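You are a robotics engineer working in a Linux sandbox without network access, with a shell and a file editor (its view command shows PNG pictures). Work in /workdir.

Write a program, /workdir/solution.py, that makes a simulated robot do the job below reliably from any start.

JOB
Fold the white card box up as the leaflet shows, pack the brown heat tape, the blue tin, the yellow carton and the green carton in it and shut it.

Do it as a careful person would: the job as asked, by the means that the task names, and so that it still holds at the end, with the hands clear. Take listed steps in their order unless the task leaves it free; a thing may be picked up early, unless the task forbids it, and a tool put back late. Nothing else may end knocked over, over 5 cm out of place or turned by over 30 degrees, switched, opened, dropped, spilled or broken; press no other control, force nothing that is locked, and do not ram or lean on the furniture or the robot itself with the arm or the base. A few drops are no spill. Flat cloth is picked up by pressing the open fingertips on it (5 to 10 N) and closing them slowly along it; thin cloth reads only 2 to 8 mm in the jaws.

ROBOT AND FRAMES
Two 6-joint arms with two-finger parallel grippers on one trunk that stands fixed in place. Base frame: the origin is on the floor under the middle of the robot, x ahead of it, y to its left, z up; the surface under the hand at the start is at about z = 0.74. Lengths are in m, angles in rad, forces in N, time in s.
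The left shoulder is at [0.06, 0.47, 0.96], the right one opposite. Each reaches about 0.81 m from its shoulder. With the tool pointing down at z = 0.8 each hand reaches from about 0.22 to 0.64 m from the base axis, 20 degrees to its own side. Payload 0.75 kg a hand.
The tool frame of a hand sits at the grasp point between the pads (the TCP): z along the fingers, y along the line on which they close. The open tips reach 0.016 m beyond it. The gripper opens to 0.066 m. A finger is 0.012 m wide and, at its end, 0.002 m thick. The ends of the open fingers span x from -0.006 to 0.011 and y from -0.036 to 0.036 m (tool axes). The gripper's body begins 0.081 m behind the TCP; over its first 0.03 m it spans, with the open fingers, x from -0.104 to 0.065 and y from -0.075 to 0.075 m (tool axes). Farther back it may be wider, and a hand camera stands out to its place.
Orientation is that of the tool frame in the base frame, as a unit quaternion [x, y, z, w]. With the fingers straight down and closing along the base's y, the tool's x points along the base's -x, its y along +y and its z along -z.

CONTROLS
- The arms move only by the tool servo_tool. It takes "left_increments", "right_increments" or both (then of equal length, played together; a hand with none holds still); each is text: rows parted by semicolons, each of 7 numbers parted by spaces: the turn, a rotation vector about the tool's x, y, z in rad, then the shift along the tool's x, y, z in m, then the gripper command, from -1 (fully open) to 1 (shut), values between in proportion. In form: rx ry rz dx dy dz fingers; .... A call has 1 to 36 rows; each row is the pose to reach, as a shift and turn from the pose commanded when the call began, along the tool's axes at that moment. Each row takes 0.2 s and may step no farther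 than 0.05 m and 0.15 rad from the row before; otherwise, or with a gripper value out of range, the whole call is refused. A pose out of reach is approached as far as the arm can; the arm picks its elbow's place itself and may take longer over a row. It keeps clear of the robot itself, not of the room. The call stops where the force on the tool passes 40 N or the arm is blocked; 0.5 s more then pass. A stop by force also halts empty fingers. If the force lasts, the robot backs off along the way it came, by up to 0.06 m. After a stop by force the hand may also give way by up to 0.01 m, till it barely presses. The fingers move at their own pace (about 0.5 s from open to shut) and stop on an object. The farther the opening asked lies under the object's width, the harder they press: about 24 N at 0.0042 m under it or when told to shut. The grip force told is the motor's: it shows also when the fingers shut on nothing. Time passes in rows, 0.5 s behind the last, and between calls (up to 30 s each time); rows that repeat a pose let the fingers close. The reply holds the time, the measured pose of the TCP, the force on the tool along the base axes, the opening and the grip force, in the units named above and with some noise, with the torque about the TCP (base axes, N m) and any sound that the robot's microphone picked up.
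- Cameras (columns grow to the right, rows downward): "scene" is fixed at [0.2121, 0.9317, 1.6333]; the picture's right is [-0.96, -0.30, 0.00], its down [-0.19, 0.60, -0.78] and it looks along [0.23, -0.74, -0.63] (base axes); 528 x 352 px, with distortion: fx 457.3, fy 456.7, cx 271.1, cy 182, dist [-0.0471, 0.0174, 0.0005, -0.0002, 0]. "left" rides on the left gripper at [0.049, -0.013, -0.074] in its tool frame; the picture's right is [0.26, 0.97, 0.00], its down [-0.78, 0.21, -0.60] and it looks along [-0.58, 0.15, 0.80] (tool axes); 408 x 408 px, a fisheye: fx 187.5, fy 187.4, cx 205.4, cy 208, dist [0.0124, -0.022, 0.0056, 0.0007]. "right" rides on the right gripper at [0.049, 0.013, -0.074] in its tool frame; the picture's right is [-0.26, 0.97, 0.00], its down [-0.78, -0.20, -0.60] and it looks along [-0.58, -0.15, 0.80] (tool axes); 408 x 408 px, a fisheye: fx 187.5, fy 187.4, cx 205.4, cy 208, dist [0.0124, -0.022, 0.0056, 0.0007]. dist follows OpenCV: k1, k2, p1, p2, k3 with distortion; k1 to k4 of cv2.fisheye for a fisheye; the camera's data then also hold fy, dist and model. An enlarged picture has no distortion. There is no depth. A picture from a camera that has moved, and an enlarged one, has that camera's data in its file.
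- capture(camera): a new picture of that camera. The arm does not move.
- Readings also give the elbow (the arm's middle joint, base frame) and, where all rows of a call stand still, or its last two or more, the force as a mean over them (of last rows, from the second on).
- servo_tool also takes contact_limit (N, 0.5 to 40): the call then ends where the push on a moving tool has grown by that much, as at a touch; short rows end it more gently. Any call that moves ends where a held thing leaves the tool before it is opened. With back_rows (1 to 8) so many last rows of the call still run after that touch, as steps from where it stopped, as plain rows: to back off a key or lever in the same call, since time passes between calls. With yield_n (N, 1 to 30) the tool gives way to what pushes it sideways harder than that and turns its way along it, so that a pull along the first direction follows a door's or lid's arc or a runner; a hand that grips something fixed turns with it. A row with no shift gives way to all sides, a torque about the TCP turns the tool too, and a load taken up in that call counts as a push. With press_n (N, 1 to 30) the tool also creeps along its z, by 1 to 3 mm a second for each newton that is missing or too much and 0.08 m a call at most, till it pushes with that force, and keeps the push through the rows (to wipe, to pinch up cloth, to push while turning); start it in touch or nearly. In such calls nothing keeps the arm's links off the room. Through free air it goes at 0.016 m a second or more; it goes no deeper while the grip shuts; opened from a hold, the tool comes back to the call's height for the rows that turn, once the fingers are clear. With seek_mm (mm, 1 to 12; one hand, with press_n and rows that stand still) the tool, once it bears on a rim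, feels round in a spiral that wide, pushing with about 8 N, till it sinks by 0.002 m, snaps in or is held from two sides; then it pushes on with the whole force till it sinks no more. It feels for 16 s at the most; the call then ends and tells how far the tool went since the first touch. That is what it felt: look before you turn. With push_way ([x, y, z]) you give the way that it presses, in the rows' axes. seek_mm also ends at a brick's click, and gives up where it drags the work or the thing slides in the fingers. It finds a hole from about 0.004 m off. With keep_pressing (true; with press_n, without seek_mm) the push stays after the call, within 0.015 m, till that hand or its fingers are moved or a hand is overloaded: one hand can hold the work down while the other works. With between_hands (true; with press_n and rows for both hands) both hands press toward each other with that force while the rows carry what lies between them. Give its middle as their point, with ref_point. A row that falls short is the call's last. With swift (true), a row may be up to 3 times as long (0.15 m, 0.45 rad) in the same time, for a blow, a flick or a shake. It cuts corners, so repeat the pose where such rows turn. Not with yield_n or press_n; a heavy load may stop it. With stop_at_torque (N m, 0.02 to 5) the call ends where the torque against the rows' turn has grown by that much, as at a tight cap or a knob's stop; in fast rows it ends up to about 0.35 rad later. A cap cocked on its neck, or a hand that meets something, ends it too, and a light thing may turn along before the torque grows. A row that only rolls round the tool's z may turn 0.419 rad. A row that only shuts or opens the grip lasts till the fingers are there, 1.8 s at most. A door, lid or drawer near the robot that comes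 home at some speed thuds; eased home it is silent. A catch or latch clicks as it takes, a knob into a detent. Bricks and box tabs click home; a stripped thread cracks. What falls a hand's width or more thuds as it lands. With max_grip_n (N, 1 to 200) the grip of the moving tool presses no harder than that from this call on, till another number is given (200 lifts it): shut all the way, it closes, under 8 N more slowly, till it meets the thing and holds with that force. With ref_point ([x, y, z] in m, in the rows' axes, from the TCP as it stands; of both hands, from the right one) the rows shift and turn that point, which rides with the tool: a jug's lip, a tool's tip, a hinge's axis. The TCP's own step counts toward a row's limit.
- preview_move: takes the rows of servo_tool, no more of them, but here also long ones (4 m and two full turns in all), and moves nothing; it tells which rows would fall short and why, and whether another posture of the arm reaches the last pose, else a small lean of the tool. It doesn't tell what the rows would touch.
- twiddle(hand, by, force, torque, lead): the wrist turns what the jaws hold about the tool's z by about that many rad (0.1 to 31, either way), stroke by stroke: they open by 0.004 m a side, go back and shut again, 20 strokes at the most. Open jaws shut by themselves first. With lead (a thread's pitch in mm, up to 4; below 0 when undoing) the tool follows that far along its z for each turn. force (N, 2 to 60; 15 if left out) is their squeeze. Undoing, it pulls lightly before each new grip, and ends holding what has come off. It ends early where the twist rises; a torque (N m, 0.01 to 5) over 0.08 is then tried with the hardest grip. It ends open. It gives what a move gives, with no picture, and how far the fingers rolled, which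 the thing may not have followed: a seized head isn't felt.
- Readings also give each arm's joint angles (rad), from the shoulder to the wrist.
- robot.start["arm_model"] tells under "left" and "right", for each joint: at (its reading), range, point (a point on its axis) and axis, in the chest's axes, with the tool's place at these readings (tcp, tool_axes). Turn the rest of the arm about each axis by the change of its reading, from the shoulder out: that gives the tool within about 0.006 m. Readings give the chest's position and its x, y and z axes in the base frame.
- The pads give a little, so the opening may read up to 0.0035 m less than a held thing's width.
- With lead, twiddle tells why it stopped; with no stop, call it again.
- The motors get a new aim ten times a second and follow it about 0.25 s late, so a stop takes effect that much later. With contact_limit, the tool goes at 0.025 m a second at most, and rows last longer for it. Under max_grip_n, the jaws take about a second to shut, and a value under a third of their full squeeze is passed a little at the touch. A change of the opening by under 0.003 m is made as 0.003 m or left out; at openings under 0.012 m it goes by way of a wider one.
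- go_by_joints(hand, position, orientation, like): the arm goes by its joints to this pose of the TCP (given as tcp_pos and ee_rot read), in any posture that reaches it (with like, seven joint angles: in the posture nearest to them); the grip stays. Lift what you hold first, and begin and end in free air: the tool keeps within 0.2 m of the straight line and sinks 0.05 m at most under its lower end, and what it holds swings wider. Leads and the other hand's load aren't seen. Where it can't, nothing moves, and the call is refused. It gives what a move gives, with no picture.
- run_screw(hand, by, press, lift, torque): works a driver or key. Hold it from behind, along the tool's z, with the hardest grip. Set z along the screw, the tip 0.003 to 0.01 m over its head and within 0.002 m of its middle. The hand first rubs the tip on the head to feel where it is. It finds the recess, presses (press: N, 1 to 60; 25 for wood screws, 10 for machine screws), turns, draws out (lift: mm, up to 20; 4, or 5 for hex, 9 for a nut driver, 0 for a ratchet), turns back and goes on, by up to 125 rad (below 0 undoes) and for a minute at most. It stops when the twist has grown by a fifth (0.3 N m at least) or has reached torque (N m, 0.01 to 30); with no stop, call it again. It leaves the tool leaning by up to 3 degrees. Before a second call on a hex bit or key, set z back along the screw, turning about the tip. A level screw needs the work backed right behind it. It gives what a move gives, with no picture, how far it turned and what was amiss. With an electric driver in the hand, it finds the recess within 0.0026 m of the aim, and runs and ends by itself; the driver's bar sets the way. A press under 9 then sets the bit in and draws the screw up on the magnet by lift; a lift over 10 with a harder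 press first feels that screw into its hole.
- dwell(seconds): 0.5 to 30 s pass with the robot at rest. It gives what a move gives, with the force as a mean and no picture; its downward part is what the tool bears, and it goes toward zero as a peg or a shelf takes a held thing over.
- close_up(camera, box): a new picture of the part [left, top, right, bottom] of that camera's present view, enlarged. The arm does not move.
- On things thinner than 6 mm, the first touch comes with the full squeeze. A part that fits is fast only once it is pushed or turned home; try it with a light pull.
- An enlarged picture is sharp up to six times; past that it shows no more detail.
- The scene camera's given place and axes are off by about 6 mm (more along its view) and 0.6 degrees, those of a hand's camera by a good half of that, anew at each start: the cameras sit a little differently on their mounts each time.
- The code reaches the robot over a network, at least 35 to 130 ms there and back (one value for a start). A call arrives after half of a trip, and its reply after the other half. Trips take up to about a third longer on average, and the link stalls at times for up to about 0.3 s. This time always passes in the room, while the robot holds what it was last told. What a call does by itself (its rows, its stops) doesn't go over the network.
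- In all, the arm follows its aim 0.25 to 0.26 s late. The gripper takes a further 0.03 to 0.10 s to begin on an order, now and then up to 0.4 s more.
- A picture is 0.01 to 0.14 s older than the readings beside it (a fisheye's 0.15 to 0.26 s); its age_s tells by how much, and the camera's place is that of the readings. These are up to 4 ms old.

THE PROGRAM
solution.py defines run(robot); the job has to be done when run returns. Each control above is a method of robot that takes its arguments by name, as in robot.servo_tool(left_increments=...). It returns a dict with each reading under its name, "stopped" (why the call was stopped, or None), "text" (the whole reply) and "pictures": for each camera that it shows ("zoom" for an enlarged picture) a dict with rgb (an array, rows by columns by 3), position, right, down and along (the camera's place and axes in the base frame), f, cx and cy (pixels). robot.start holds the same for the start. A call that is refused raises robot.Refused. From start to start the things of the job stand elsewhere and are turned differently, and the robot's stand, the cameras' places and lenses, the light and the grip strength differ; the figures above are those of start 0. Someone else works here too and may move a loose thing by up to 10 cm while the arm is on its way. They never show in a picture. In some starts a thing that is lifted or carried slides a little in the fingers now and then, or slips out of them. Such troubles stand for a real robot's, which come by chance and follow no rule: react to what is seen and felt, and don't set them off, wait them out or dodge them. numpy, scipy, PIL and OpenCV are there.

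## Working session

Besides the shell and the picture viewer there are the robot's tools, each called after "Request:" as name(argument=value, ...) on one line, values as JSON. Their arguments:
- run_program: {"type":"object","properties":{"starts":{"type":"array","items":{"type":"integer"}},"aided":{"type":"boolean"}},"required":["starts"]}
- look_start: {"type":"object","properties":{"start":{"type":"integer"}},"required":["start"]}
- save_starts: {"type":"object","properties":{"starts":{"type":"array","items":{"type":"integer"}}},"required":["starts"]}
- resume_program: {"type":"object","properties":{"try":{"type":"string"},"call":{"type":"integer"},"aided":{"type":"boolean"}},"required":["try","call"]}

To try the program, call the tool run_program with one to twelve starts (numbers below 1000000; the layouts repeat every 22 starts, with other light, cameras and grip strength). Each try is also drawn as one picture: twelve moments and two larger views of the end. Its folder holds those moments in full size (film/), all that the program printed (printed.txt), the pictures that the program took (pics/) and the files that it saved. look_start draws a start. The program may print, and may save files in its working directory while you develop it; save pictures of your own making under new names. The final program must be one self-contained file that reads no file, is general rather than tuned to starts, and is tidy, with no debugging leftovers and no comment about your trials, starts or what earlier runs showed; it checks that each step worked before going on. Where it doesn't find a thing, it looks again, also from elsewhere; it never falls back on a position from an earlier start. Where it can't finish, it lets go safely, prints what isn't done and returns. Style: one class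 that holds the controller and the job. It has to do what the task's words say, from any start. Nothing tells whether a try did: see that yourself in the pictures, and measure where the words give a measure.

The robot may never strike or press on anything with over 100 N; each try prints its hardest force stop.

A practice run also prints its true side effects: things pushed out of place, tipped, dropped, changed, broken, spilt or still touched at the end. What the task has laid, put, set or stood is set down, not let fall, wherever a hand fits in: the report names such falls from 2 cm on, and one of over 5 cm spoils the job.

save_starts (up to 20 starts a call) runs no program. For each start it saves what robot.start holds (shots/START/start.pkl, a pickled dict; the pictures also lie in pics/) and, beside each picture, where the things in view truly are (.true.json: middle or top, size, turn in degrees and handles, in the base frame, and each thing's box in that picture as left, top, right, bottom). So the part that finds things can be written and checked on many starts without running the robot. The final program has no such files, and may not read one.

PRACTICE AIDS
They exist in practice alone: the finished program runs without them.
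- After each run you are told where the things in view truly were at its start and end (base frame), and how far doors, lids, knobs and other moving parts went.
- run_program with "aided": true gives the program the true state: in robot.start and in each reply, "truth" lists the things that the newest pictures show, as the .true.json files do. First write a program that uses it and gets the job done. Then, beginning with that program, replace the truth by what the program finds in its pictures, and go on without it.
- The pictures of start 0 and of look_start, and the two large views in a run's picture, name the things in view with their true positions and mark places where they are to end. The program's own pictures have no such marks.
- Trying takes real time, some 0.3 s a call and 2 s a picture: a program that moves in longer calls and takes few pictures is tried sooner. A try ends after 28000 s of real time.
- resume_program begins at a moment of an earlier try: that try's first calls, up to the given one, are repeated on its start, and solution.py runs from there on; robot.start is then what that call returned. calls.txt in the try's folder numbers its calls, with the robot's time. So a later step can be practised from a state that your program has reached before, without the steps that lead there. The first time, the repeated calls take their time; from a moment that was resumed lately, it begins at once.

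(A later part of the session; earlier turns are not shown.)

```bash
cd /workdir; sed -n 1,350p src/c_job.py
```

```text
    # ------------------------------------------------------------ getting about

    def planned(self, hand):
        return self.true_tool(hand, self.plan[hand])[0]

    def at(self, tip, R):
        """Tool pose with the middle of the fingertips at a point; both given in the box's frame."""
        return self.box() @ pose(R, np.asarray(tip, float) - R @ TIP)

    def leaning(self, hand, lean):
        """Tool axes for a hand that leans to its own side, with its camera on that side."""
        return axes((0, -SIDE[hand] * np.sin(lean * DEG), -np.cos(lean * DEG)), SIDE[hand] * Y)

    def reach(self, hand, target, opening, hold=0):
        """Go through free air to a pose, by way of a height that clears the box."""
        top = max(apply(frame, np.c_[o, 0 * o[:, 0]])[:, 2].max() for frame, o in zip(self.frames(), PANELS.outline))
        start, end = (self.lifted(hand, T, max(top + 0.03, TABLE_Z + 0.07) - apply(T, TIP)[2]) for T in (self.planned(hand), target))
        self.travel(hand, [(start, self.asked[hand]), (end, opening), (target, opening)], hold)

    def arrive(self, hand, target, opening, hold=1):
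        """Reach a pose close to the box, and make up what the arm lacks of it."""
        self.reach(hand, target, opening, hold)
        self.settle(hand, within=2 * MM, tries=1, hold=hold)

    def lifted(self, hand, tool, by):
        """A tool pose raised by so much, and drawn towards the shoulder where it would else be out of reach."""
        tool = shift(max(by, 0) * Z) @ tool
        arm = apply(tool, -0.2 * Z) - self.arm[hand].point[1]
        return shift(-max(np.linalg.norm(arm) - WRIST_REACH, 0) * 1.1 * unit(arm * (1, 1, 0))) @ tool

    def let_go(self, hand):
        """Take the push and the squeeze off a hand and lift it."""
        opening = max(self.opening[hand] + 5 * MM * (self.reply[hand + '_grip_force'] > 3), self.asked[hand])
        start = self.planned(hand)
        eased = [(start, opening, self.push[hand] * t) for t in (0.6, 0.3, 0)]
        self.move(speed=0.1, **{hand: eased + [self.lifted(hand, start, 50 * MM)]})

    def stand_by(self, hand):
        """Park a hand. It always comes in the same way, so its readings there tell which pose a stop has left commanded."""
        if self.push[hand].any():
            self.let_go(hand)
        q = self.parking[hand]
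        if np.abs(self.plan[hand] - q).max() > 1e-6:
            self.reach(hand, self.true_tool(hand, q + 3 * DEG)[0], self.asked[hand])
            self.play({hand: [(q + t * DEG, self.asked[hand], np.zeros(3)) for t in (3, 1.5, 0)]}, hold=2)
            reading = forward(self.arm[hand], self.q[hand])[0]
            drift = reading @ inv(self.parked.setdefault(hand, reading))
            off = np.linalg.norm(gap(reading, self.parked[hand]).reshape(2, 3), axis=1)
            self.note_drift(hand, off)
            if hand in self.interrupted and (off > (5 * MM, 0.8 * DEG)).any():
                self.aim[hand] = drift @ self.aim[hand]
            self.interrupted.discard(hand)

    def overlook(self, hand, ahead=0.0):
        """Bring a hand's camera high over the table, turned forward by this angle."""
        self.stand_by(OTHER[hand])
        R = turn(-Y * ahead * DEG) @ turn(-X * SIDE[hand] * 12 * DEG) @ axes(-Z, -X)
        self.reach(hand, pose(R, (0.41 + 0.003 * ahead, 0.04 + SIDE[hand] * 0.07, TABLE_Z + 0.22)), JAW_MAX, hold=3)

    def hold_down(self, hand, u, v, lean, opening, force):
        """Press the box to the table with the open fingertips, unless the hand does so already."""
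        if self.push[hand].any():
            return
        R = self.leaning(hand, lean)
        height = CARD / 2 - ((finger_corners(1, opening)[:4] - TIP) @ R[2]).min()
        self.reach(hand, self.at((u, v, height + 60 * MM), R), opening, hold=2)
        self.look(hand)
        on = self.at((u, v, height), R)
        self.move(speed=0.08, **{hand: shift(5 * MM * Z) @ on})
        self.move(speed=0.02, hold=1, **{hand: [on, (on, opening, -force * Z)]})

    # ------------------------------------------------------------ trying till it has worked

    def until(self, what, done, step, creases=(), tries=4, enough=None):
        """Repeat a step, which is told the number of the attempt, till it is seen to have worked.

        When the tries are used up, a result that is only good enough will do."""
        for attempt in range(tries):
            if done():
                return
            try:
                self.keep_place()
                step(attempt)
            except Setback as setback:
                print(f'{what}: {setback}')
                self.recover(creases)
        if not (enough or done)():
            raise Trouble(f'{what} did not work')

    def withdraw(self):
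        self.carrying = False
        for hand in HANDS:
            if apply(self.tool(hand), TIP)[2] < TABLE_Z + 0.13:
                self.let_go(hand)
        for hand in HANDS:
            self.stand_by(hand)

    def recover(self, creases=()):
        """Take the hands away and see anew how the box lies."""
        self.withdraw()
        for name in creases:
            self.expect(name, self.fold(name), 25)
        self.find_box()

    def find_box(self):
        for hand, ahead in (('left', -5), ('right', -5), ('left', -20), ('right', 10)):
            try:
                self.overlook(hand, ahead)
                self.look(hand, 6 * MM, ANYWHERE, least=0.55)
                return self.stand_by(hand)
            except Setback:
                continue
        raise Trouble('the box cannot be found')

    def calibrate(self, hand):
        """Learn a hand's errors from pictures of the flat blank and of its own fingertips."""
        side = SIDE[hand]
        self.overlook(hand)
        self.learn_white(self.look(hand, ANYWHERE, far=0))
        centre = np.array([0.35, 0.03 + side * 0.06, TABLE_Z + 0.095])
        for yaw, tilt, offset in ((0, (0, 0), (0, 0, 0)), (0.6, (-0.5, 0.4), (-0.03, 0, -0.02)), (-1.5, (-0.5, -0.1), (0.07, -0.05, -0.02))):
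            R = turn((side * tilt[0], tilt[1], 0)) @ turn(Z * side * yaw) @ axes(-Z, -X)
            self.travel(hand, [(pose(R, centre + np.multiply(offset, (1, side, 1))), JAW_MAX)], hold=3)
            if yaw == 0:
                self.fit_fingers(hand, make_view(self.robot.close_up(camera=hand, box=[110, 110, 310, 310])['pictures']['zoom']))
            self.look(hand, 0, far=0)

    def get_bearings(self):
        for hand in HANDS:
            for attempt in range(4):
                known = self.x.copy(), self.cov.copy()
                try:
                    self.calibrate(hand)
                    break
                except Setback:
                    self.x, self.cov = known
            else:
                raise Trouble('the blank cannot be found')
        try:
            self.overlook('left')
            self.look('left', 0, far=0)
        except Setback:
            self.find_box()

    # ------------------------------------------------------------ sliding the box

    def lies_at(self, place, within):
        off = gap(self.box(), place)
        return abs(off[0]) < within and abs(off[1]) < 1.5 * within and abs(off[5]) < 8 * within

    def keep_place(self):
        if self.place is not None and not self.lies_at(self.place, 11 * MM):
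            self.withdraw()
            self.slide_box(self.place)

    def assume_box(self, place):
        self.x[SLOT['box'][[0, 1, 5]]] = *place[:2, 3], rotvec(place)[2]

    def drag_blank(self, place, force):
        """Slide the blank under the fingertips of both hands."""
        def spot(u, v):
            clear_of_stand = (0.285 - apply(self.box(), v * Y)[0]) / self.box()[0, 0]
            return np.clip(clear_of_stand, u, 0.095), v, CARD / 2

        def touch(hand, box, up=0.0, force=0.0, way=0):
            R = self.leaning(hand, 14)
            return pose(R, apply(box, spots[hand]) + (up + MM) * Z - R @ TIP), 4 * MM, force * (0.35 * way - Z)

        spots = {'left': spot(-0.02, 0.03), 'right': spot(0.045, -0.195)}
        for hand in HANDS:
            self.reach(hand, *touch(hand, self.box(), 60 * MM)[:2], hold=2)
        self.look('left')
        start = self.box()
        self.move(speed=0.08, **{h: touch(h, start, 5 * MM) for h in HANDS})
        self.move(speed=0.02, hold=1, **{h: [touch(h, start), touch(h, start, 0, force)] for h in HANDS})
        steps = 1 + int(max(np.linalg.norm(gap(touch(h, start)[0], touch(h, place)[0])) for h in HANDS) / (8 * MM))
        beyond = about(apply(place, -0.085 * Y), Z, np.clip(0.4 * gap(start, place)[5], -4 * DEG, 4 * DEG)) @ place
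        path = [blend(start, beyond, t) for t in np.linspace(0, 1, steps + 1)[1:]]
        ways = {h: unit(apply(beyond, spots[h]) - apply(start, spots[h]) + 1e-6) for h in HANDS}
        self.move(speed=0.1, hold=2, **{h: [touch(h, box, 0, force, ways[h]) for box in path] for h in HANDS})
        self.note('dragged', 'left'); self.note('dragged', 'right')
        self.assume_box(place)
        self.move(speed=0.12, hold=3, **{h: [touch(h, beyond, 0, force * t) for t in np.linspace(1, -0.2, 7)]
                                         + [(touch(h, place, 110 * MM)[0], JAW_MAX)] for h in HANDS})
        self.look('left', 10 * MM)

    def lead_box(self, place):
        """Slide the box by its front wall."""
        x, y, _ = self.box()[:3, 3]
        R = turn(Y * np.interp(x - 0.6 * y, (0.31, 0.5), (4, 27)) * DEG) @ axes(-Z, -X)
        hold = pose(R, (np.clip(0.37 - x, -0.04, 0.05), 0.0683, 0.025) - R @ TIP)

        def above(box, height):
            return self.lifted('left', box @ hold, height)

        self.stand_by('right')
        self.reach('left', above(self.box(), 80 * MM), JAW_MAX, hold=3)
        self.look('left')
        start = self.box()
        self.arrive('left', above(start, 25 * MM), 26 * MM)
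        self.move(speed=0.05, left=start @ hold)
        self.move(hold=5, grip=14, left=(start @ hold, 0))
        self.move(speed=0.05, hold=2, grip=14, left=[blend(start, place, t) @ hold for t in np.linspace(0.1, 1, 10)])
        self.note('led', 'left')
        self.assume_box(place)
        self.move(speed=0.08, hold=3, left=[(place @ hold, opening * MM) for opening in (10, 14, 20, 26)]
                  + [above(place, 25 * MM), (above(place, 90 * MM), JAW_MAX)])
        self.look('left', 6 * MM)

    def slide_box(self, place):
        """Bring the box to a working place, and keep it there from now on."""
        self.place = None
        self.until('sliding the box', lambda: self.lies_at(place, 6 * MM),
                   lambda attempt: self.lead_box(place) if self.locked else self.drag_blank(place, 6 + attempt), tries=6)
        self.place = place
        for hand in HANDS:
            self.stand_by(hand)

    # ------------------------------------------------------------ working at a crease

    def crease(self, name, along=0.0, towards=Y, lean=0.0):
        """A frame on a crease of the blank as it lies on the table: x leads out over the flat panel, z is up.

        The hand's camera is to be on the side of the box's direction `towards`, and the hand leans that way."""
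        i = PANELS.index[name]
        way = PANELS.way[i]
        frame = self.box() @ pose(np.c_[way, np.cross(Z, way), Z], PANELS.pivot[i])
        facing = np.sign(frame[:3, 1] @ self.box()[:3, :3] @ towards)
        return SimpleNamespace(frame=frame @ shift(facing * along * Y), outer=facing, inner=-facing,
                               upright=axes((0, -facing * np.sin(lean * DEG), -np.cos(lean * DEG)), facing * Y))

    def footed(self, crease, roll, opening, finger, out, height):
        """Tool pose rolled over the crease, with one fingertip this far out from it and this high."""
        R = turn(-Y * roll * DEG) @ crease.upright
        place = out * X - R @ (TIP + finger * opening / 2 * Y)
        place[2] = height - (finger_corners(finger, opening)[:4] @ R[2]).min()
        return crease.frame @ pose(R, place)

    def lever_up(self, hand, name, width, start, top, rest, force, **how):
        """One stroke: a finger pins the card inside the crease, the other grips the panel's rim and rolls it up.

        The pinning finger slides if the jaws squeeze harder than it presses, so the squeeze grows only once it bears
        the whole press. The rim is let down gently: if it snaps back, it keeps nothing of the stroke.
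        Tells whether the rim was still held at the top."""
        inset = 58 * MM - width

        def span(angle):
            across, _, up = turn(-Y * angle * DEG) @ (width, 0, -CARD / 2) + (inset, 0, -CARD / 2 - width * np.sin(start * DEG))
            return np.arctan2(up, across) / DEG + np.interp(angle - start, (0, 8, 30), (0, 0.7, 1.5)), np.hypot(across, up)

        def pinned(roll, opening, height=CARD / 2):
            return self.footed(crease, roll, opening, crease.inner, -inset - MM, height)

        def stroke(angle, inward=0.0):
            roll, opening = span(angle)
            return pinned(roll, opening - MM), opening - 10 * MM, crease.frame[:3, :3] @ (-inward, 0, -force)

        def beside(off, height):
            return self.footed(crease, low - 2, wide, crease.outer, wide - inset + off, height), wide

        crease, (low, wide) = self.crease(name, **how), span(start)
        if np.linalg.norm(gap(self.planned(hand), beside(6 * MM, 25 * MM)[0])[:3]) > 30 * MM:
            self.reach(hand, *beside(6 * MM, 25 * MM), hold=2)
            self.look(hand)
            crease = self.crease(name, **how)
        self.move(speed=0.06, hold=1, **{hand: [beside(6 * MM, height * MM) for height in (22, 9, 6)]})
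        self.settle(hand, within=MM)
        self.move(speed=0.02, hold=1, firm=True, **{hand: [beside(5 * MM, -CARD / 2), beside(-MM, -CARD / 2)]
                                                    + [(pinned(low, wide), wide, -t * force * Z) for t in (0, 0.47, 1)]})
        self.move(speed=0.07, hold=3, firm=True, grip=force - 5, **{hand: stroke(start)})
        self.note('squeezed ' + name, hand, wide)
        self.move(speed=0.07, firm=True, grip=force - 5, **{hand: [stroke(a) for a in np.linspace(start, start + 5, 6)[1:]]})
        self.move(speed=0.07, hold=10, firm=True, grip=force, **{hand: [stroke(a, 2) for a in np.linspace(start + 5, top, 9)[1:]]})
        self.note('top %.0f>%.0f f%d' % (start, top, force), hand, span(top)[1])
        held = self.reply[hand + '_grip_force'] > 5
        roll, openings = span(rest)[0], np.linspace(self.opening[hand], JAW_MAX, 7)
        eased = [(pinned(roll, w, CARD / 2 + up * MM), w, -t * force * Z)
                 for w, up, t in zip(openings, (0, 0, 0.5, 1.5, 3, 4.5, 6), (0.6, 0.27, 0, 0, 0, 0, 0))]
        self.move(speed=0.1, hold=2, grip=force,
                  **{hand: [stroke(a) for a in np.linspace(top, rest, 5)[1:]] + eased + [pinned(0, JAW_MAX, 35 * MM)]})
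        return held

    def lift_rim(self, hand, names, width, **how):
        """Lever a flat panel (the last of these creases) till its rim stays far enough off the table to be caught.

        The finger gets little hold on a rim that lies flat, so the strokes grow as the rim rises.
        A slip calls for more force, and a rim that was held but has sprung back for a higher stroke."""
        def slope():
            return max(sum(self.fold(name) for name in names), 0)

        def stroke(attempt):
            nonlocal force, rise
            start = slope()
            top = start + len(names) * rise + min(2 * start, 10) * (len(names) == 1)
            held = self.lever_up(hand, names[0], width, start, top, max(top - 12 * len(names), start + 4), force, **how)
            for name in names:
                self.expect(name, start / len(names) + 5, 5)
            self.look(hand, least=0.62)
            if slope() < start + 2:
                rise += 3 if held else -2 * (force == 21)
                force = min(force + 3 * (attempt > 0 or not held), 21)

        force, rise = 15, 16 if len(names) == 1 else 22
        self.until(f'lifting the {names[-1]} panel', lambda: slope() > 8, stroke, names, tries=12)

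    def swing(self, hand, name, links, shapes, rest, torque, opening, hold, dwell=0, **how):
        """Carry a raised rim round with the pad of the outer finger, through these angles of its creases and back."""
        roll, depth = -10, 10 * MM

        def stop(angles, back=0.0, effort=1.0):
            headings = np.cumsum(angles) * DEG
            ways = np.c_[np.cos(headings), 0 * headings, np.sin(headings)]
            normal = np.cross(ways[-1], Y)
            rim = links @ ways - normal * CARD / 2
            slant = max(headings[-1], (84.4 + roll) * DEG)
            dip = min(depth, (rim[2] + CARD / 2 - 0.5 * MM) / np.sin(slant))
            out, _, height = rim - dip * np.array([np.cos(slant), 0, np.sin(slant)])
            bent = np.clip((angles[0] - shapes[0][0]) / (shapes[-1][0] - shapes[0][0]), 0, 1)
            force = normal * torque * np.sqrt(bent) / (np.sum(links) - depth) - ways[-1] * np.interp(headings[-1] / DEG, (35, 70), (3, 0))
            return self.footed(crease, roll, opening, crease.outer, out + back, height), opening, effort * crease.frame[:3, :3] @ force

        crease = self.crease(name, **how)
        self.arrive(hand, shift(20 * MM * Z) @ stop(shapes[0], 6 * MM, 0)[0], opening)
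        self.hold_down(OTHER[hand], **hold)
        crease = self.crease(name, **how)
        self.move(speed=0.08, **{hand: stop(shapes[0], 6 * MM, 0)})
        self.follow(hand, [stop(shapes[0], 0, 0)] + [stop(angles) for angles in (*shapes, shapes[-1], shapes[-1])], speed=0.04, braced=True)
        if dwell:
            self.take(self.robot.dwell(seconds=dwell))
        self.note('swung', hand); self.peek(hand, 'over')
        self.trim[hand] *= 0
        clear = stop(rest, 9 * MM, 0)[0]
        back = [stop(angles, 0, 0.3) for angles in np.linspace(shapes[-1], rest, 5)]
        self.move(speed=0.06, hold=2, braced=True, **{hand: back + [clear, shift(30 * MM * Z) @ clear]})

    def fold_over(self, hand, name, width, angle, least, lever, **how):
        """Fold a panel that lies on the table so far over that it springs back no farther than to the least angle."""
        def step(attempt):
            self.lift_rim(hand, [name], width, **lever)
            shapes = np.linspace(self.fold(name), min(angle + 4 * attempt, 177), 13)[:, None]
            self.swing(hand, name, np.array([width]), shapes, [least], **how)
            self.expect(name, least + 4, 7)
            for ear, parent in zip(PANELS.names, PANELS.parent):
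                if parent == PANELS.index[name]:
                    self.expect(ear, -17, 8)
            self.look(hand)

        self.until(f'folding the {name} panel', lambda: self.fold(name) > least, step, [name], enough=lambda: self.fold(name) > least - 4)
        self.stand_by(OTHER[hand])
```

```bash
cd /workdir; sed -n 351,680p src/c_job.py
```

```text
    def fold_sides(self):
        for name, angle, u, lever_lean, lean in (('side-', 153, 15 * MM, 5, 14), ('side+', 156, -15 * MM, 10, 22)):
            self.fold_over('left', name, 37 * MM, angle, 86.5, dict(along=0.045, lean=lever_lean),
                           hold=dict(u=u, v=-0.045, lean=36, opening=0.05, force=17),
                           torque=0.17, opening=0.05, dwell=5, along=0.045, lean=lean)

    def crease_lid(self):
        """Crease the wings square and the flap less than square: its spring is what holds the lid shut."""
        for name, u, lever_lean, lean in (('wing-', 0.01, 3, 8), ('wing+', 0, 8, 18)):
            self.fold_over('right', name, 29.3 * MM, 168, 86, dict(towards=-Y, along=0.025, lean=lever_lean),
                           hold=dict(u=u, v=-0.12, lean=30, opening=0.06, force=20),
                           torque=0.19, opening=0.035, towards=-Y, along=0.025, lean=lean)
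        self.fold_over('right', 'flap', 29.3 * MM, 130, 60, dict(towards=-X),
                       hold=dict(u=0, v=-0.095, lean=28, opening=0.03, force=20), torque=0.13, opening=0.028, towards=-X)

    # ------------------------------------------------------------ pushing at a panel that stands free

    def frames_with(self, **angles):
        folds = self.x[SLOT['folds']].copy()
        for name, angle in angles.items():
            folds[PANELS.index[name]] = angle * DEG
        return dict(zip(PANELS.names, panel_frames(self.box(), folds)))

    def against(self, frame, name, point, R, opening=0.0, finger=0):
        """Tool pose with a fingertip (0: both) at a point of a panel, backed off till it just touches the outer face."""
        tool = pose(R, apply(frame, (*point, 0)) - R @ (TIP + finger * opening / 2 * Y))
        points = apply(inv(frame) @ tool, finger_points(opening, (finger,) if finger else (1, -1)))
        depth = points[covers(PANELS.index[name], points, MM), 2].max() + CARD / 2
        return shift(-depth * frame[:3, 2]) @ tool

    def fold_ear(self, hand, name, angle):
        i, lean, rest = PANELS.index[name], 18, 90
        side = np.sign(PANELS.pivot[i, 0])
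        finger = side * np.sign(self.leaning(hand, lean)[0, 1])

        def stop(a, back=0.0, force=0.0, up=0.0):
            frame, opening = self.frames_with(**{name: a})[name], np.interp(a, (-20, 30), (38, 28)) * MM
            point = (side * (SIDE_U + np.interp(a, (0, 90), (8, 15)) * MM), PANELS.way[i, 1] * (EAR_V + 34 * MM))
            R = self.box()[:3, :3] @ turn(Y * side * np.interp(a, (-30, 0, 120), (2, 5, 0)) * DEG) @ self.leaning(hand, lean)
            place = self.against(frame, name, point, R, opening, finger)
            return shift(frame[:3, :3] @ (side * up, 0, -back)) @ place, opening, force * frame[:3, 2]

        self.hold_down(OTHER[hand], 0, -SIDE[hand] * 0.092, lean=26, opening=0.06, force=14)
        self.arrive(hand, *stop(self.fold(name), 11 * MM, up=40 * MM)[:2], hold=2)
        self.expect(name, self.fold(name), 5)
        self.look(hand, MM)
        start = self.fold(name)
        self.move(speed=0.06, hold=8, **{hand: [stop(start, 11 * MM, up=35 * MM), stop(start, 10 * MM)]
                                         + [stop(a, 0, 1.2) for a in np.linspace(start, angle, 14)]})
        self.peek(hand, 'over')
        self.move(speed=0.07, hold=2, **{hand: [stop(a) for a in np.linspace(angle, rest, 5)]
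                                         + [stop(rest, 14 * MM), stop(rest, 14 * MM, up=40 * MM)]})
        self.expect(name, 84, 7)
        self.expect(PANELS.names[PANELS.parent[i]], self.fold(PANELS.names[PANELS.parent[i]]) - 2, 3)
        self.look(hand, MM)

    def square_side(self, name, lean, angle):
        """Nudge a side that has sagged outward back to upright."""
        R = self.box()[:3, :3] @ self.leaning('left', lean)
        point = (np.sign(PANELS.pivot[PANELS.index[name], 0]) * (SIDE_U + 26 * MM), 0.04)

        def stop(a, back=0.0, force=0.0):
            frame = self.frames_with(**{name: a})[name]
            return shift(-back * frame[:3, 2]) @ self.against(frame, name, point, R), 0, force * frame[:3, 2]

        self.hold_down('right', 0, -0.092, lean=26, opening=0.06, force=14)
        start = self.fold(name)
        first = stop(start, 10 * MM)[0]
        self.arrive('left', shift(25 * MM * Z) @ first, 0)
        self.move(speed=0.04, hold=10, left=[first] + [stop(a, 0, 2) for a in np.linspace(start, angle, 4)])
        self.move(speed=0.05, hold=2, left=[first, (shift(35 * MM * Z) @ first, 30 * MM)])
        self.expect(name, 89, 4)
        self.look('left', MM)

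    def fold_ears(self):
        for hand, end in (('right', 'back'), ('left', 'front')):
            for h in HANDS:
                self.stand_by(h)
            for name in (end + ' ear+', end + ' ear-'):
                self.until(f'folding the {name}', lambda: self.fold(name) > 72,
                           lambda attempt: self.fold_ear(hand, name, 160 + 4 * attempt), [name])
        for name, lean in (('side-', 10), ('side+', 18)):
            self.until(f'squaring the {name} panel', lambda: self.fold(name) > 86.5,
                       lambda attempt: self.square_side(name, lean, 97 + 5 * attempt), [name], tries=2, enough=lambda: self.fold(name) > 83)
        self.stand_by('right')

    # ------------------------------------------------------------ the front wall

    def front_shape(self):
        return np.array([self.fold(name) for name in FRONT])

    def raise_front(self, attempt):
        self.lift_rim('left', FRONT[1:], 41.8 * MM, towards=-X)
        rest = (46, 10, 10)
        self.swing('left', 'front', np.array([38.1, 6.7, 35.1]) * MM, np.linspace(self.front_shape(), (89, 22, 22), 14), rest,
                   torque=0.16, opening=0.04, hold=FRONT_HOLD, towards=-X)
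        for name, angle, spread in zip(FRONT, rest, (18, 6, 6)):
            self.expect(name, angle, spread)
        self.look('left', MM)

    def astride(self, shape, lean, opening=None, back=0.0, force=0.0, reach=27 * MM):
        """The left hand over the front wall: one fingertip on the inner wall, the other this far off the outer one."""
        crease = self.crease('front', towards=-X)
        frames = self.frames_with(**dict(zip(FRONT, shape)))
        R = crease.frame[:3, :3] @ turn(Y * lean * DEG) @ crease.upright
        inner, front = frames['inner'], frames['front']
        place = shift(-back * inner[:3, 2]) @ self.against(inner, 'inner', (0, 0.1164 + reach), R, 0, crease.inner)
        across = crease.outer * R[:, 1]
        if opening is None:
            opening = (apply(inv(front) @ place, TIP)[2] + CARD / 2) / -(across @ front[:3, 2])
        return shift(across * opening / 2) @ place, opening, force * inner[:3, 2]

    def roll_front(self, attempt):
        """Roll the front wall over the ears, till the jaws hold it between them."""
        def pinch(shape, lean, squeeze):
            place, opening, _ = self.astride(shape, lean, reach=29 * MM)
            return place, opening - squeeze * MM

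        def outside(front, back=0.0, force=0.0):
            frame, crease = self.frames_with(front=front)['front'], self.crease('front', towards=-X)
            R = crease.frame[:3, :3] @ turn(Y * 32 * DEG) @ crease.upright
            place = self.against(frame, 'front', (0, 0.1), R, 0.056, crease.outer)
            return shift(-back * frame[:3, 2]) @ place, 0.056, force * frame[:3, 2]

        self.hold_down('right', **FRONT_HOLD)
        start = self.front_shape()
        upright, over = np.maximum(start, (87, 14, 30)), np.maximum(start, (88, 78, 36))
        if start[1:].sum() < 60:
            first = self.astride(start, 28, 0.048, 10 * MM)
            path = [self.astride(a, 28, 0.048, 0, 2) for a in np.linspace(start, upright, 6)]
            further = [self.astride(a, 28, 0.048, 0, 4) for a in np.linspace(upright, over, 6)]
        else:
            first = outside(start[0], 7 * MM)
            path = [outside(a, 0, 3) for a in np.linspace(start[0], 87, 6)]
            further = [self.astride(upright, 28, None, 5 * MM)] + [pinch(a, 28, 2) for a in np.linspace(upright, over, 4)]
        self.arrive('left', shift(25 * MM * Z) @ first[0], first[1])
        self.move(speed=0.08, left=first)
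        self.move(speed=0.05, hold=3, braced=True, left=path)
        self.move(speed=0.05, hold=1, braced=True, left=further)
        self.peek('left', 'down')
        shapes = np.maximum(start, [(89, 84, 38), (90, 90, 48), (90, 92, 60)])
        self.move(speed=0.04, hold=2, left=[pinch(*stop) for stop in zip(shapes, (22, 8, -5), (2, 3, 5))])
        self.note('low', 'left'); self.peek('left', 'low')
        self.lock_front()
        for name, angle, spread in zip(FRONT, (70, 65, 75), (14, 12, 20)):
            self.expect(name, angle, spread)
        for side in '+-':
            self.expect('front ear' + side, 89, 3)
        self.look('left')

    def lock_front(self):
        """Work the wall between the jaws till its tabs click into their slots, then let it go.

        The tabs land on the floor short of the slots. Squeezing the wall at its very foot, and leaning the jaws
        outward, gets them across; leaning the jaws inward then pushes them in."""
        def leaned(lean, width, squeeze=0.0, push=0.0):
            R = crease.frame[:3, :3] @ turn(Y * lean * DEG) @ crease.upright
            return pose(R, outer - R @ (TIP + crease.outer * width / 2 * Y)), width - squeeze, -push * Z

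        crease, shut, pushes = self.crease('front', towards=-X), 9 * MM, [0, 8, 16]
        outer = apply(crease.frame, (CARD / 2, 0, 7 * MM))
        self.move(speed=0.03, hold=2, left=leaned(-5, 25 * MM))
        outer[2] -= np.clip(self.miss('left')[2], -3 * MM, 6 * MM)
        self.move(speed=0.03, hold=1, left=leaned(-5, 25 * MM))
        self.note('deep', 'left'); self.peek('left', 'deep')
        for attempt in range(8):
            width = self.opening['left']
            if width < shut + 1.2 * MM:
                self.move(speed=0.02, hold=5, left=[leaned(-5, shut, shut), leaned(-6, shut, shut, pushes.pop(0))])
                self.note('back', 'left'); self.peek('left', 'back')
                if self.heard.count('click') >= 2 or not pushes:
                    break
            else:
                self.move(speed=0.03, hold=1, left=leaned(-5, width, -MM))
                widths = np.linspace(width, shut, 7)[1:]
                self.move(speed=0.02, hold=4, left=[leaned(lean, w, 6 * MM) for lean, w in zip((-5, -5, -4, -2, 1, 3), widths)])
                self.note('pried', 'left'); self.peek('left', 'pried')
        width = self.opening['left']
        held = leaned(0, width)[0]
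        self.move(speed=0.03, hold=2, left=[(held, width + 3 * MM), (shift(18 * MM * Z) @ held, width + 6 * MM),
                                            (shift(32 * MM * Z) @ held, JAW_MAX)])
        self.move(speed=0.08, hold=2, left=shift(74 * MM * Z) @ held)

    def seat_front(self, attempt):
        """Press the rolled wall down till its tabs click home."""
        self.stand_by('right')
        on = self.at((0, 0.066, 0.0405), self.leaning('left', 0))
        self.arrive('left', shift(8 * MM * Z) @ on, JAW_MAX)
        self.move(speed=0.015, hold=4, left=[on] + [(on, None, -force * Z) for force in np.linspace(0, 20 + 4 * attempt, 5)])
        self.note('seat', 'left'); self.peek('left', 'seat')
        self.let_go('left')
        for name in FRONT:
            self.expect(name, 89.5, 0.7)
        if attempt > 1 or self.heard.count('click') >= 2:
            self.locked = (*FRONT, 'front ear+', 'front ear-', 'side+', 'side-')

    def fold_front(self):
        self.heard = ''
        self.until('raising the front wall', lambda: self.fold('front') > 25, self.raise_front, FRONT)
        self.until('rolling the front wall over', lambda: self.fold('front') > 82 and self.front_shape().sum() > 255, self.roll_front, FRONT)
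        self.until('locking the front wall', lambda: self.locked, self.seat_front)
        for hand in HANDS:
            self.stand_by(hand)

    # ------------------------------------------------------------ the back wall and the lid

    def raise_back(self, attempt):
        """Swing the lid and the back wall up by the near wing."""
        top, rest = 76, 45

        def pinch(back, opening=0.0, up=0.0):
            R = self.box()[:3, :3] @ self.leaning('right', np.interp(back, (0, top), (10, -18)))
            tip = apply(self.frames_with(back=back)['wing-'], (-0.0963, -0.16, 0)) + R[:, 2] * 6 * MM + up * Z
            return pose(R, tip - R @ TIP), opening

        start = self.fold('back')
        self.arrive('right', *pinch(start, 0.03, 0.04))
        self.hold_down('left', 0.03, 0.02, lean=26, opening=0.04, force=14)
        self.move(speed=0.05, right=pinch(start, 0.03))
        self.move(speed=0.01, grip=8, hold=4, right=pinch(start, 0, MM))
        self.move(speed=0.05, grip=8, hold=25, right=[pinch(a) for a in np.linspace(start, top, 11)])
        self.note('lifted', 'right'); self.peek('right', 'lifted')
        self.move(speed=0.06, grip=8, right=[pinch(a) for a in np.linspace(top, rest, 5)])
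        free = pinch(rest)[0]
        self.move(speed=0.06, hold=2, right=[(free, 0.025), shift(self.box()[:3, :3] @ (0, 0.025, 0.03)) @ free])
        self.expect('back', 33, 7)
        self.expect('lid', 0, 3)
        self.expect('wing-', 91, 4)
        self.look('right', MM)

    def bring_lid(self):
        """Push the back wall upright and the lid most of the way over, while the left hand keeps the box in place."""
        R = self.box()[:3, :3] @ self.leaning('right', 55)

        def under(back, lid):
            end = apply(self.frames_with(back=back, lid=lid)['lid'], (0, -0.244, -CARD / 2))
            return pose(R, end - R @ np.array([-8.2, 0, -4]) * MM), 0.04

        def behind(back, lid, along, force=0.0):
            frame = self.frames_with(back=back, lid=lid)['lid']
            return pose(R, apply(frame, (0, -0.1097 - along, -CARD / 2 - 4 * MM)) - R @ TIP), 0.04, force * frame[:3, 2]

        steady = self.leaning('left', 42)
        self.arrive('left', self.at((0, 0.068, 0.075), steady), 0.05, hold=2)
        self.look('left')
        on = self.at((0, 0.068, 0.043), steady)
        self.move(speed=0.03, hold=1, left=[on, (on, 0.05, self.box()[:3, :3] @ (0, -2, -12))])
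        back, lid = self.fold('back'), self.fold('lid')
        if back + lid < 55:
            path = [under(back - 6, 0), under(back, 0), under(back + 6, 4), under(back + 13, 9),
                    behind(back + 20, 14, 0.113), behind(back + 26, 14, 0.08), behind(66, 12, 0.05, 1)]
        else:
            path = [behind(back - 6, lid, 0.05), behind(back, lid, 0.05)]
        self.arrive('right', shift(self.box()[:3, :3] @ (0, -0.02, 0.005)) @ path[0][0], 0.04)
        self.move(speed=0.06, hold=2, right=path)
        shapes = np.maximum((back, min(lid, 72)), ((78, 16), (88, 32), (90, 45), (90, 58), (90, 72)))
        self.move(speed=0.05, hold=2, right=[behind(*shape, 0.048, 2) for shape in shapes])
        self.expect('back', 90.5, 0.7)
        self.expect('lid', 69, 3.4)
        self.expect('flap', self.fold('flap') - 5, 3.4)
        for side in '+-':
            self.expect('back ear' + side, 90, 2)
        self.move(speed=0.03, hold=1, left=[(shift(MM * Y) @ on, 0.05), self.at((0, 0.095, 0.065), steady)])

    def roof(self, lid, flap, wider=0.0, up=0.0):
        """The left hand astride the lid's end: one fingertip on the lid, the other on the flap."""
        frames = self.frames_with(back=91, lid=lid, flap=flap)
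        on_lid, on_flap = apply(frames['lid'], (0, -0.2266, -CARD / 2)), apply(frames['flap'], (0, -0.2616, -CARD / 2))
        x = -self.box()[:3, 0]
        z = np.cross(x, unit(on_flap - on_lid))
        R = axes(-np.sign(z[2]) * z, x)
        return pose(R, (on_lid + on_flap) / 2 - up * R[:, 2] - R @ TIP), np.linalg.norm(on_flap - on_lid) + wider

    def tuck_flap(self, short):
        """With the right hand behind the back wall, the left bends the flap in past the front wall and presses the lid home.

        Jaws that land too far out grip the flap by its edges and bend nothing, so they may be set this much short."""
        def backstop(off, height, force=0.0):
            return self.at((0, -0.0765 - off, height), self.leaning('right', 48)), 0.05, force * ahead

        def bend(lid, flap, force=0.0, down=0.0, **how):
            place, opening = self.roof(lid, flap, **how)
            return shift(-short * ahead) @ place, opening, -force * ahead - down * Z

        self.arrive('left', *self.roof(self.fold('lid'), self.fold('flap'), 0.02, 0.04), hold=2)
        self.look('left', 2 * MM, least=0.58)
        lid, flap, ahead = self.fold('lid'), self.fold('flap'), self.box()[:3, 1]
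        if not (50 < lid < 82 and self.fold('back') > 84):
            raise Setback('it has not come over')
        self.move(speed=0.03, hold=2, left=[bend(lid, flap, wider=0.014, up=0.025), bend(lid + 5, flap, wider=0.011)])
        away = shift(8 * MM * (Z - ahead)) @ self.planned('right')
        self.move(speed=0.05, hold=1, right=[away, backstop(0.012, 0.052), backstop(0.012, 0.03), backstop(0, 0.03)])
        self.peek('left', 'behind')
        self.move(speed=0.012, hold=3, left=[bend(68, flap), bend(70, 108, 1.8)], right=[backstop(0, 0.03), backstop(0, 0.03, 1.8)])
        self.note('bent', 'left'); self.peek('left', 'bent')
        if self.opening['left'] > self.asked['left'] + 6 * MM:
            self.move(speed=0.05, hold=2, left=(self.planned('left'), 0.05))
            raise Setback('the flap has not bent')
        self.move(speed=0.02, hold=3, left=[bend(77, 108, 1.8), bend(83, 108, 1.8, 2)])
        self.note('low', 'left'); self.peek('left', 'low')
        level = axes(-Z, -X)
        self.move(speed=0.02, hold=3, left=[bend(83, 108, 0, 1), (self.at((0, 0.058, 0.05), turn(-X * 8 * DEG) @ level), 0.03, -2 * Z),
                                            self.at((0, 0.056, 0.046), level), (self.at((0, 0.056, 0.0395), level), 0.03, -10 * Z)])
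        self.note('pressed', 'left'); self.peek('left', 'pressed')
        self.move(speed=0.05, right=(shift(0.02 * Z - 0.03 * ahead) @ self.planned('right'), 0.05))

    def press_lid(self):
        on = self.at((0, 0.054, 0.0395), axes(-Z, -X))
        self.arrive('left', shift(35 * MM * Z) @ on, 0.03)
        self.move(speed=0.02, hold=3, left=[on, (on, None, -10 * Z)])

    def shut_lid(self, attempt):
        try:
            if self.fold('back') + self.fold('lid') < 160:
                self.bring_lid()
                self.tuck_flap(3 * MM * (attempt % 2))
            else:
                self.press_lid()
            self.let_go('left')
            for name, angle in (('back', 88), ('lid', 93), ('flap', 86), ('wing+', 92), ('wing-', 92)):
                self.expect(name, angle, 3)
            self.overlook('left')
            if self.in_sight(self.look('left', 6 * MM, least=0.55)):
                raise Setback('it has sprung open')
        except Setback:
            for name, angle in (('back', 50), ('lid', 42), ('flap', 66)):
                self.expect(name, angle, 10)
            raise
```

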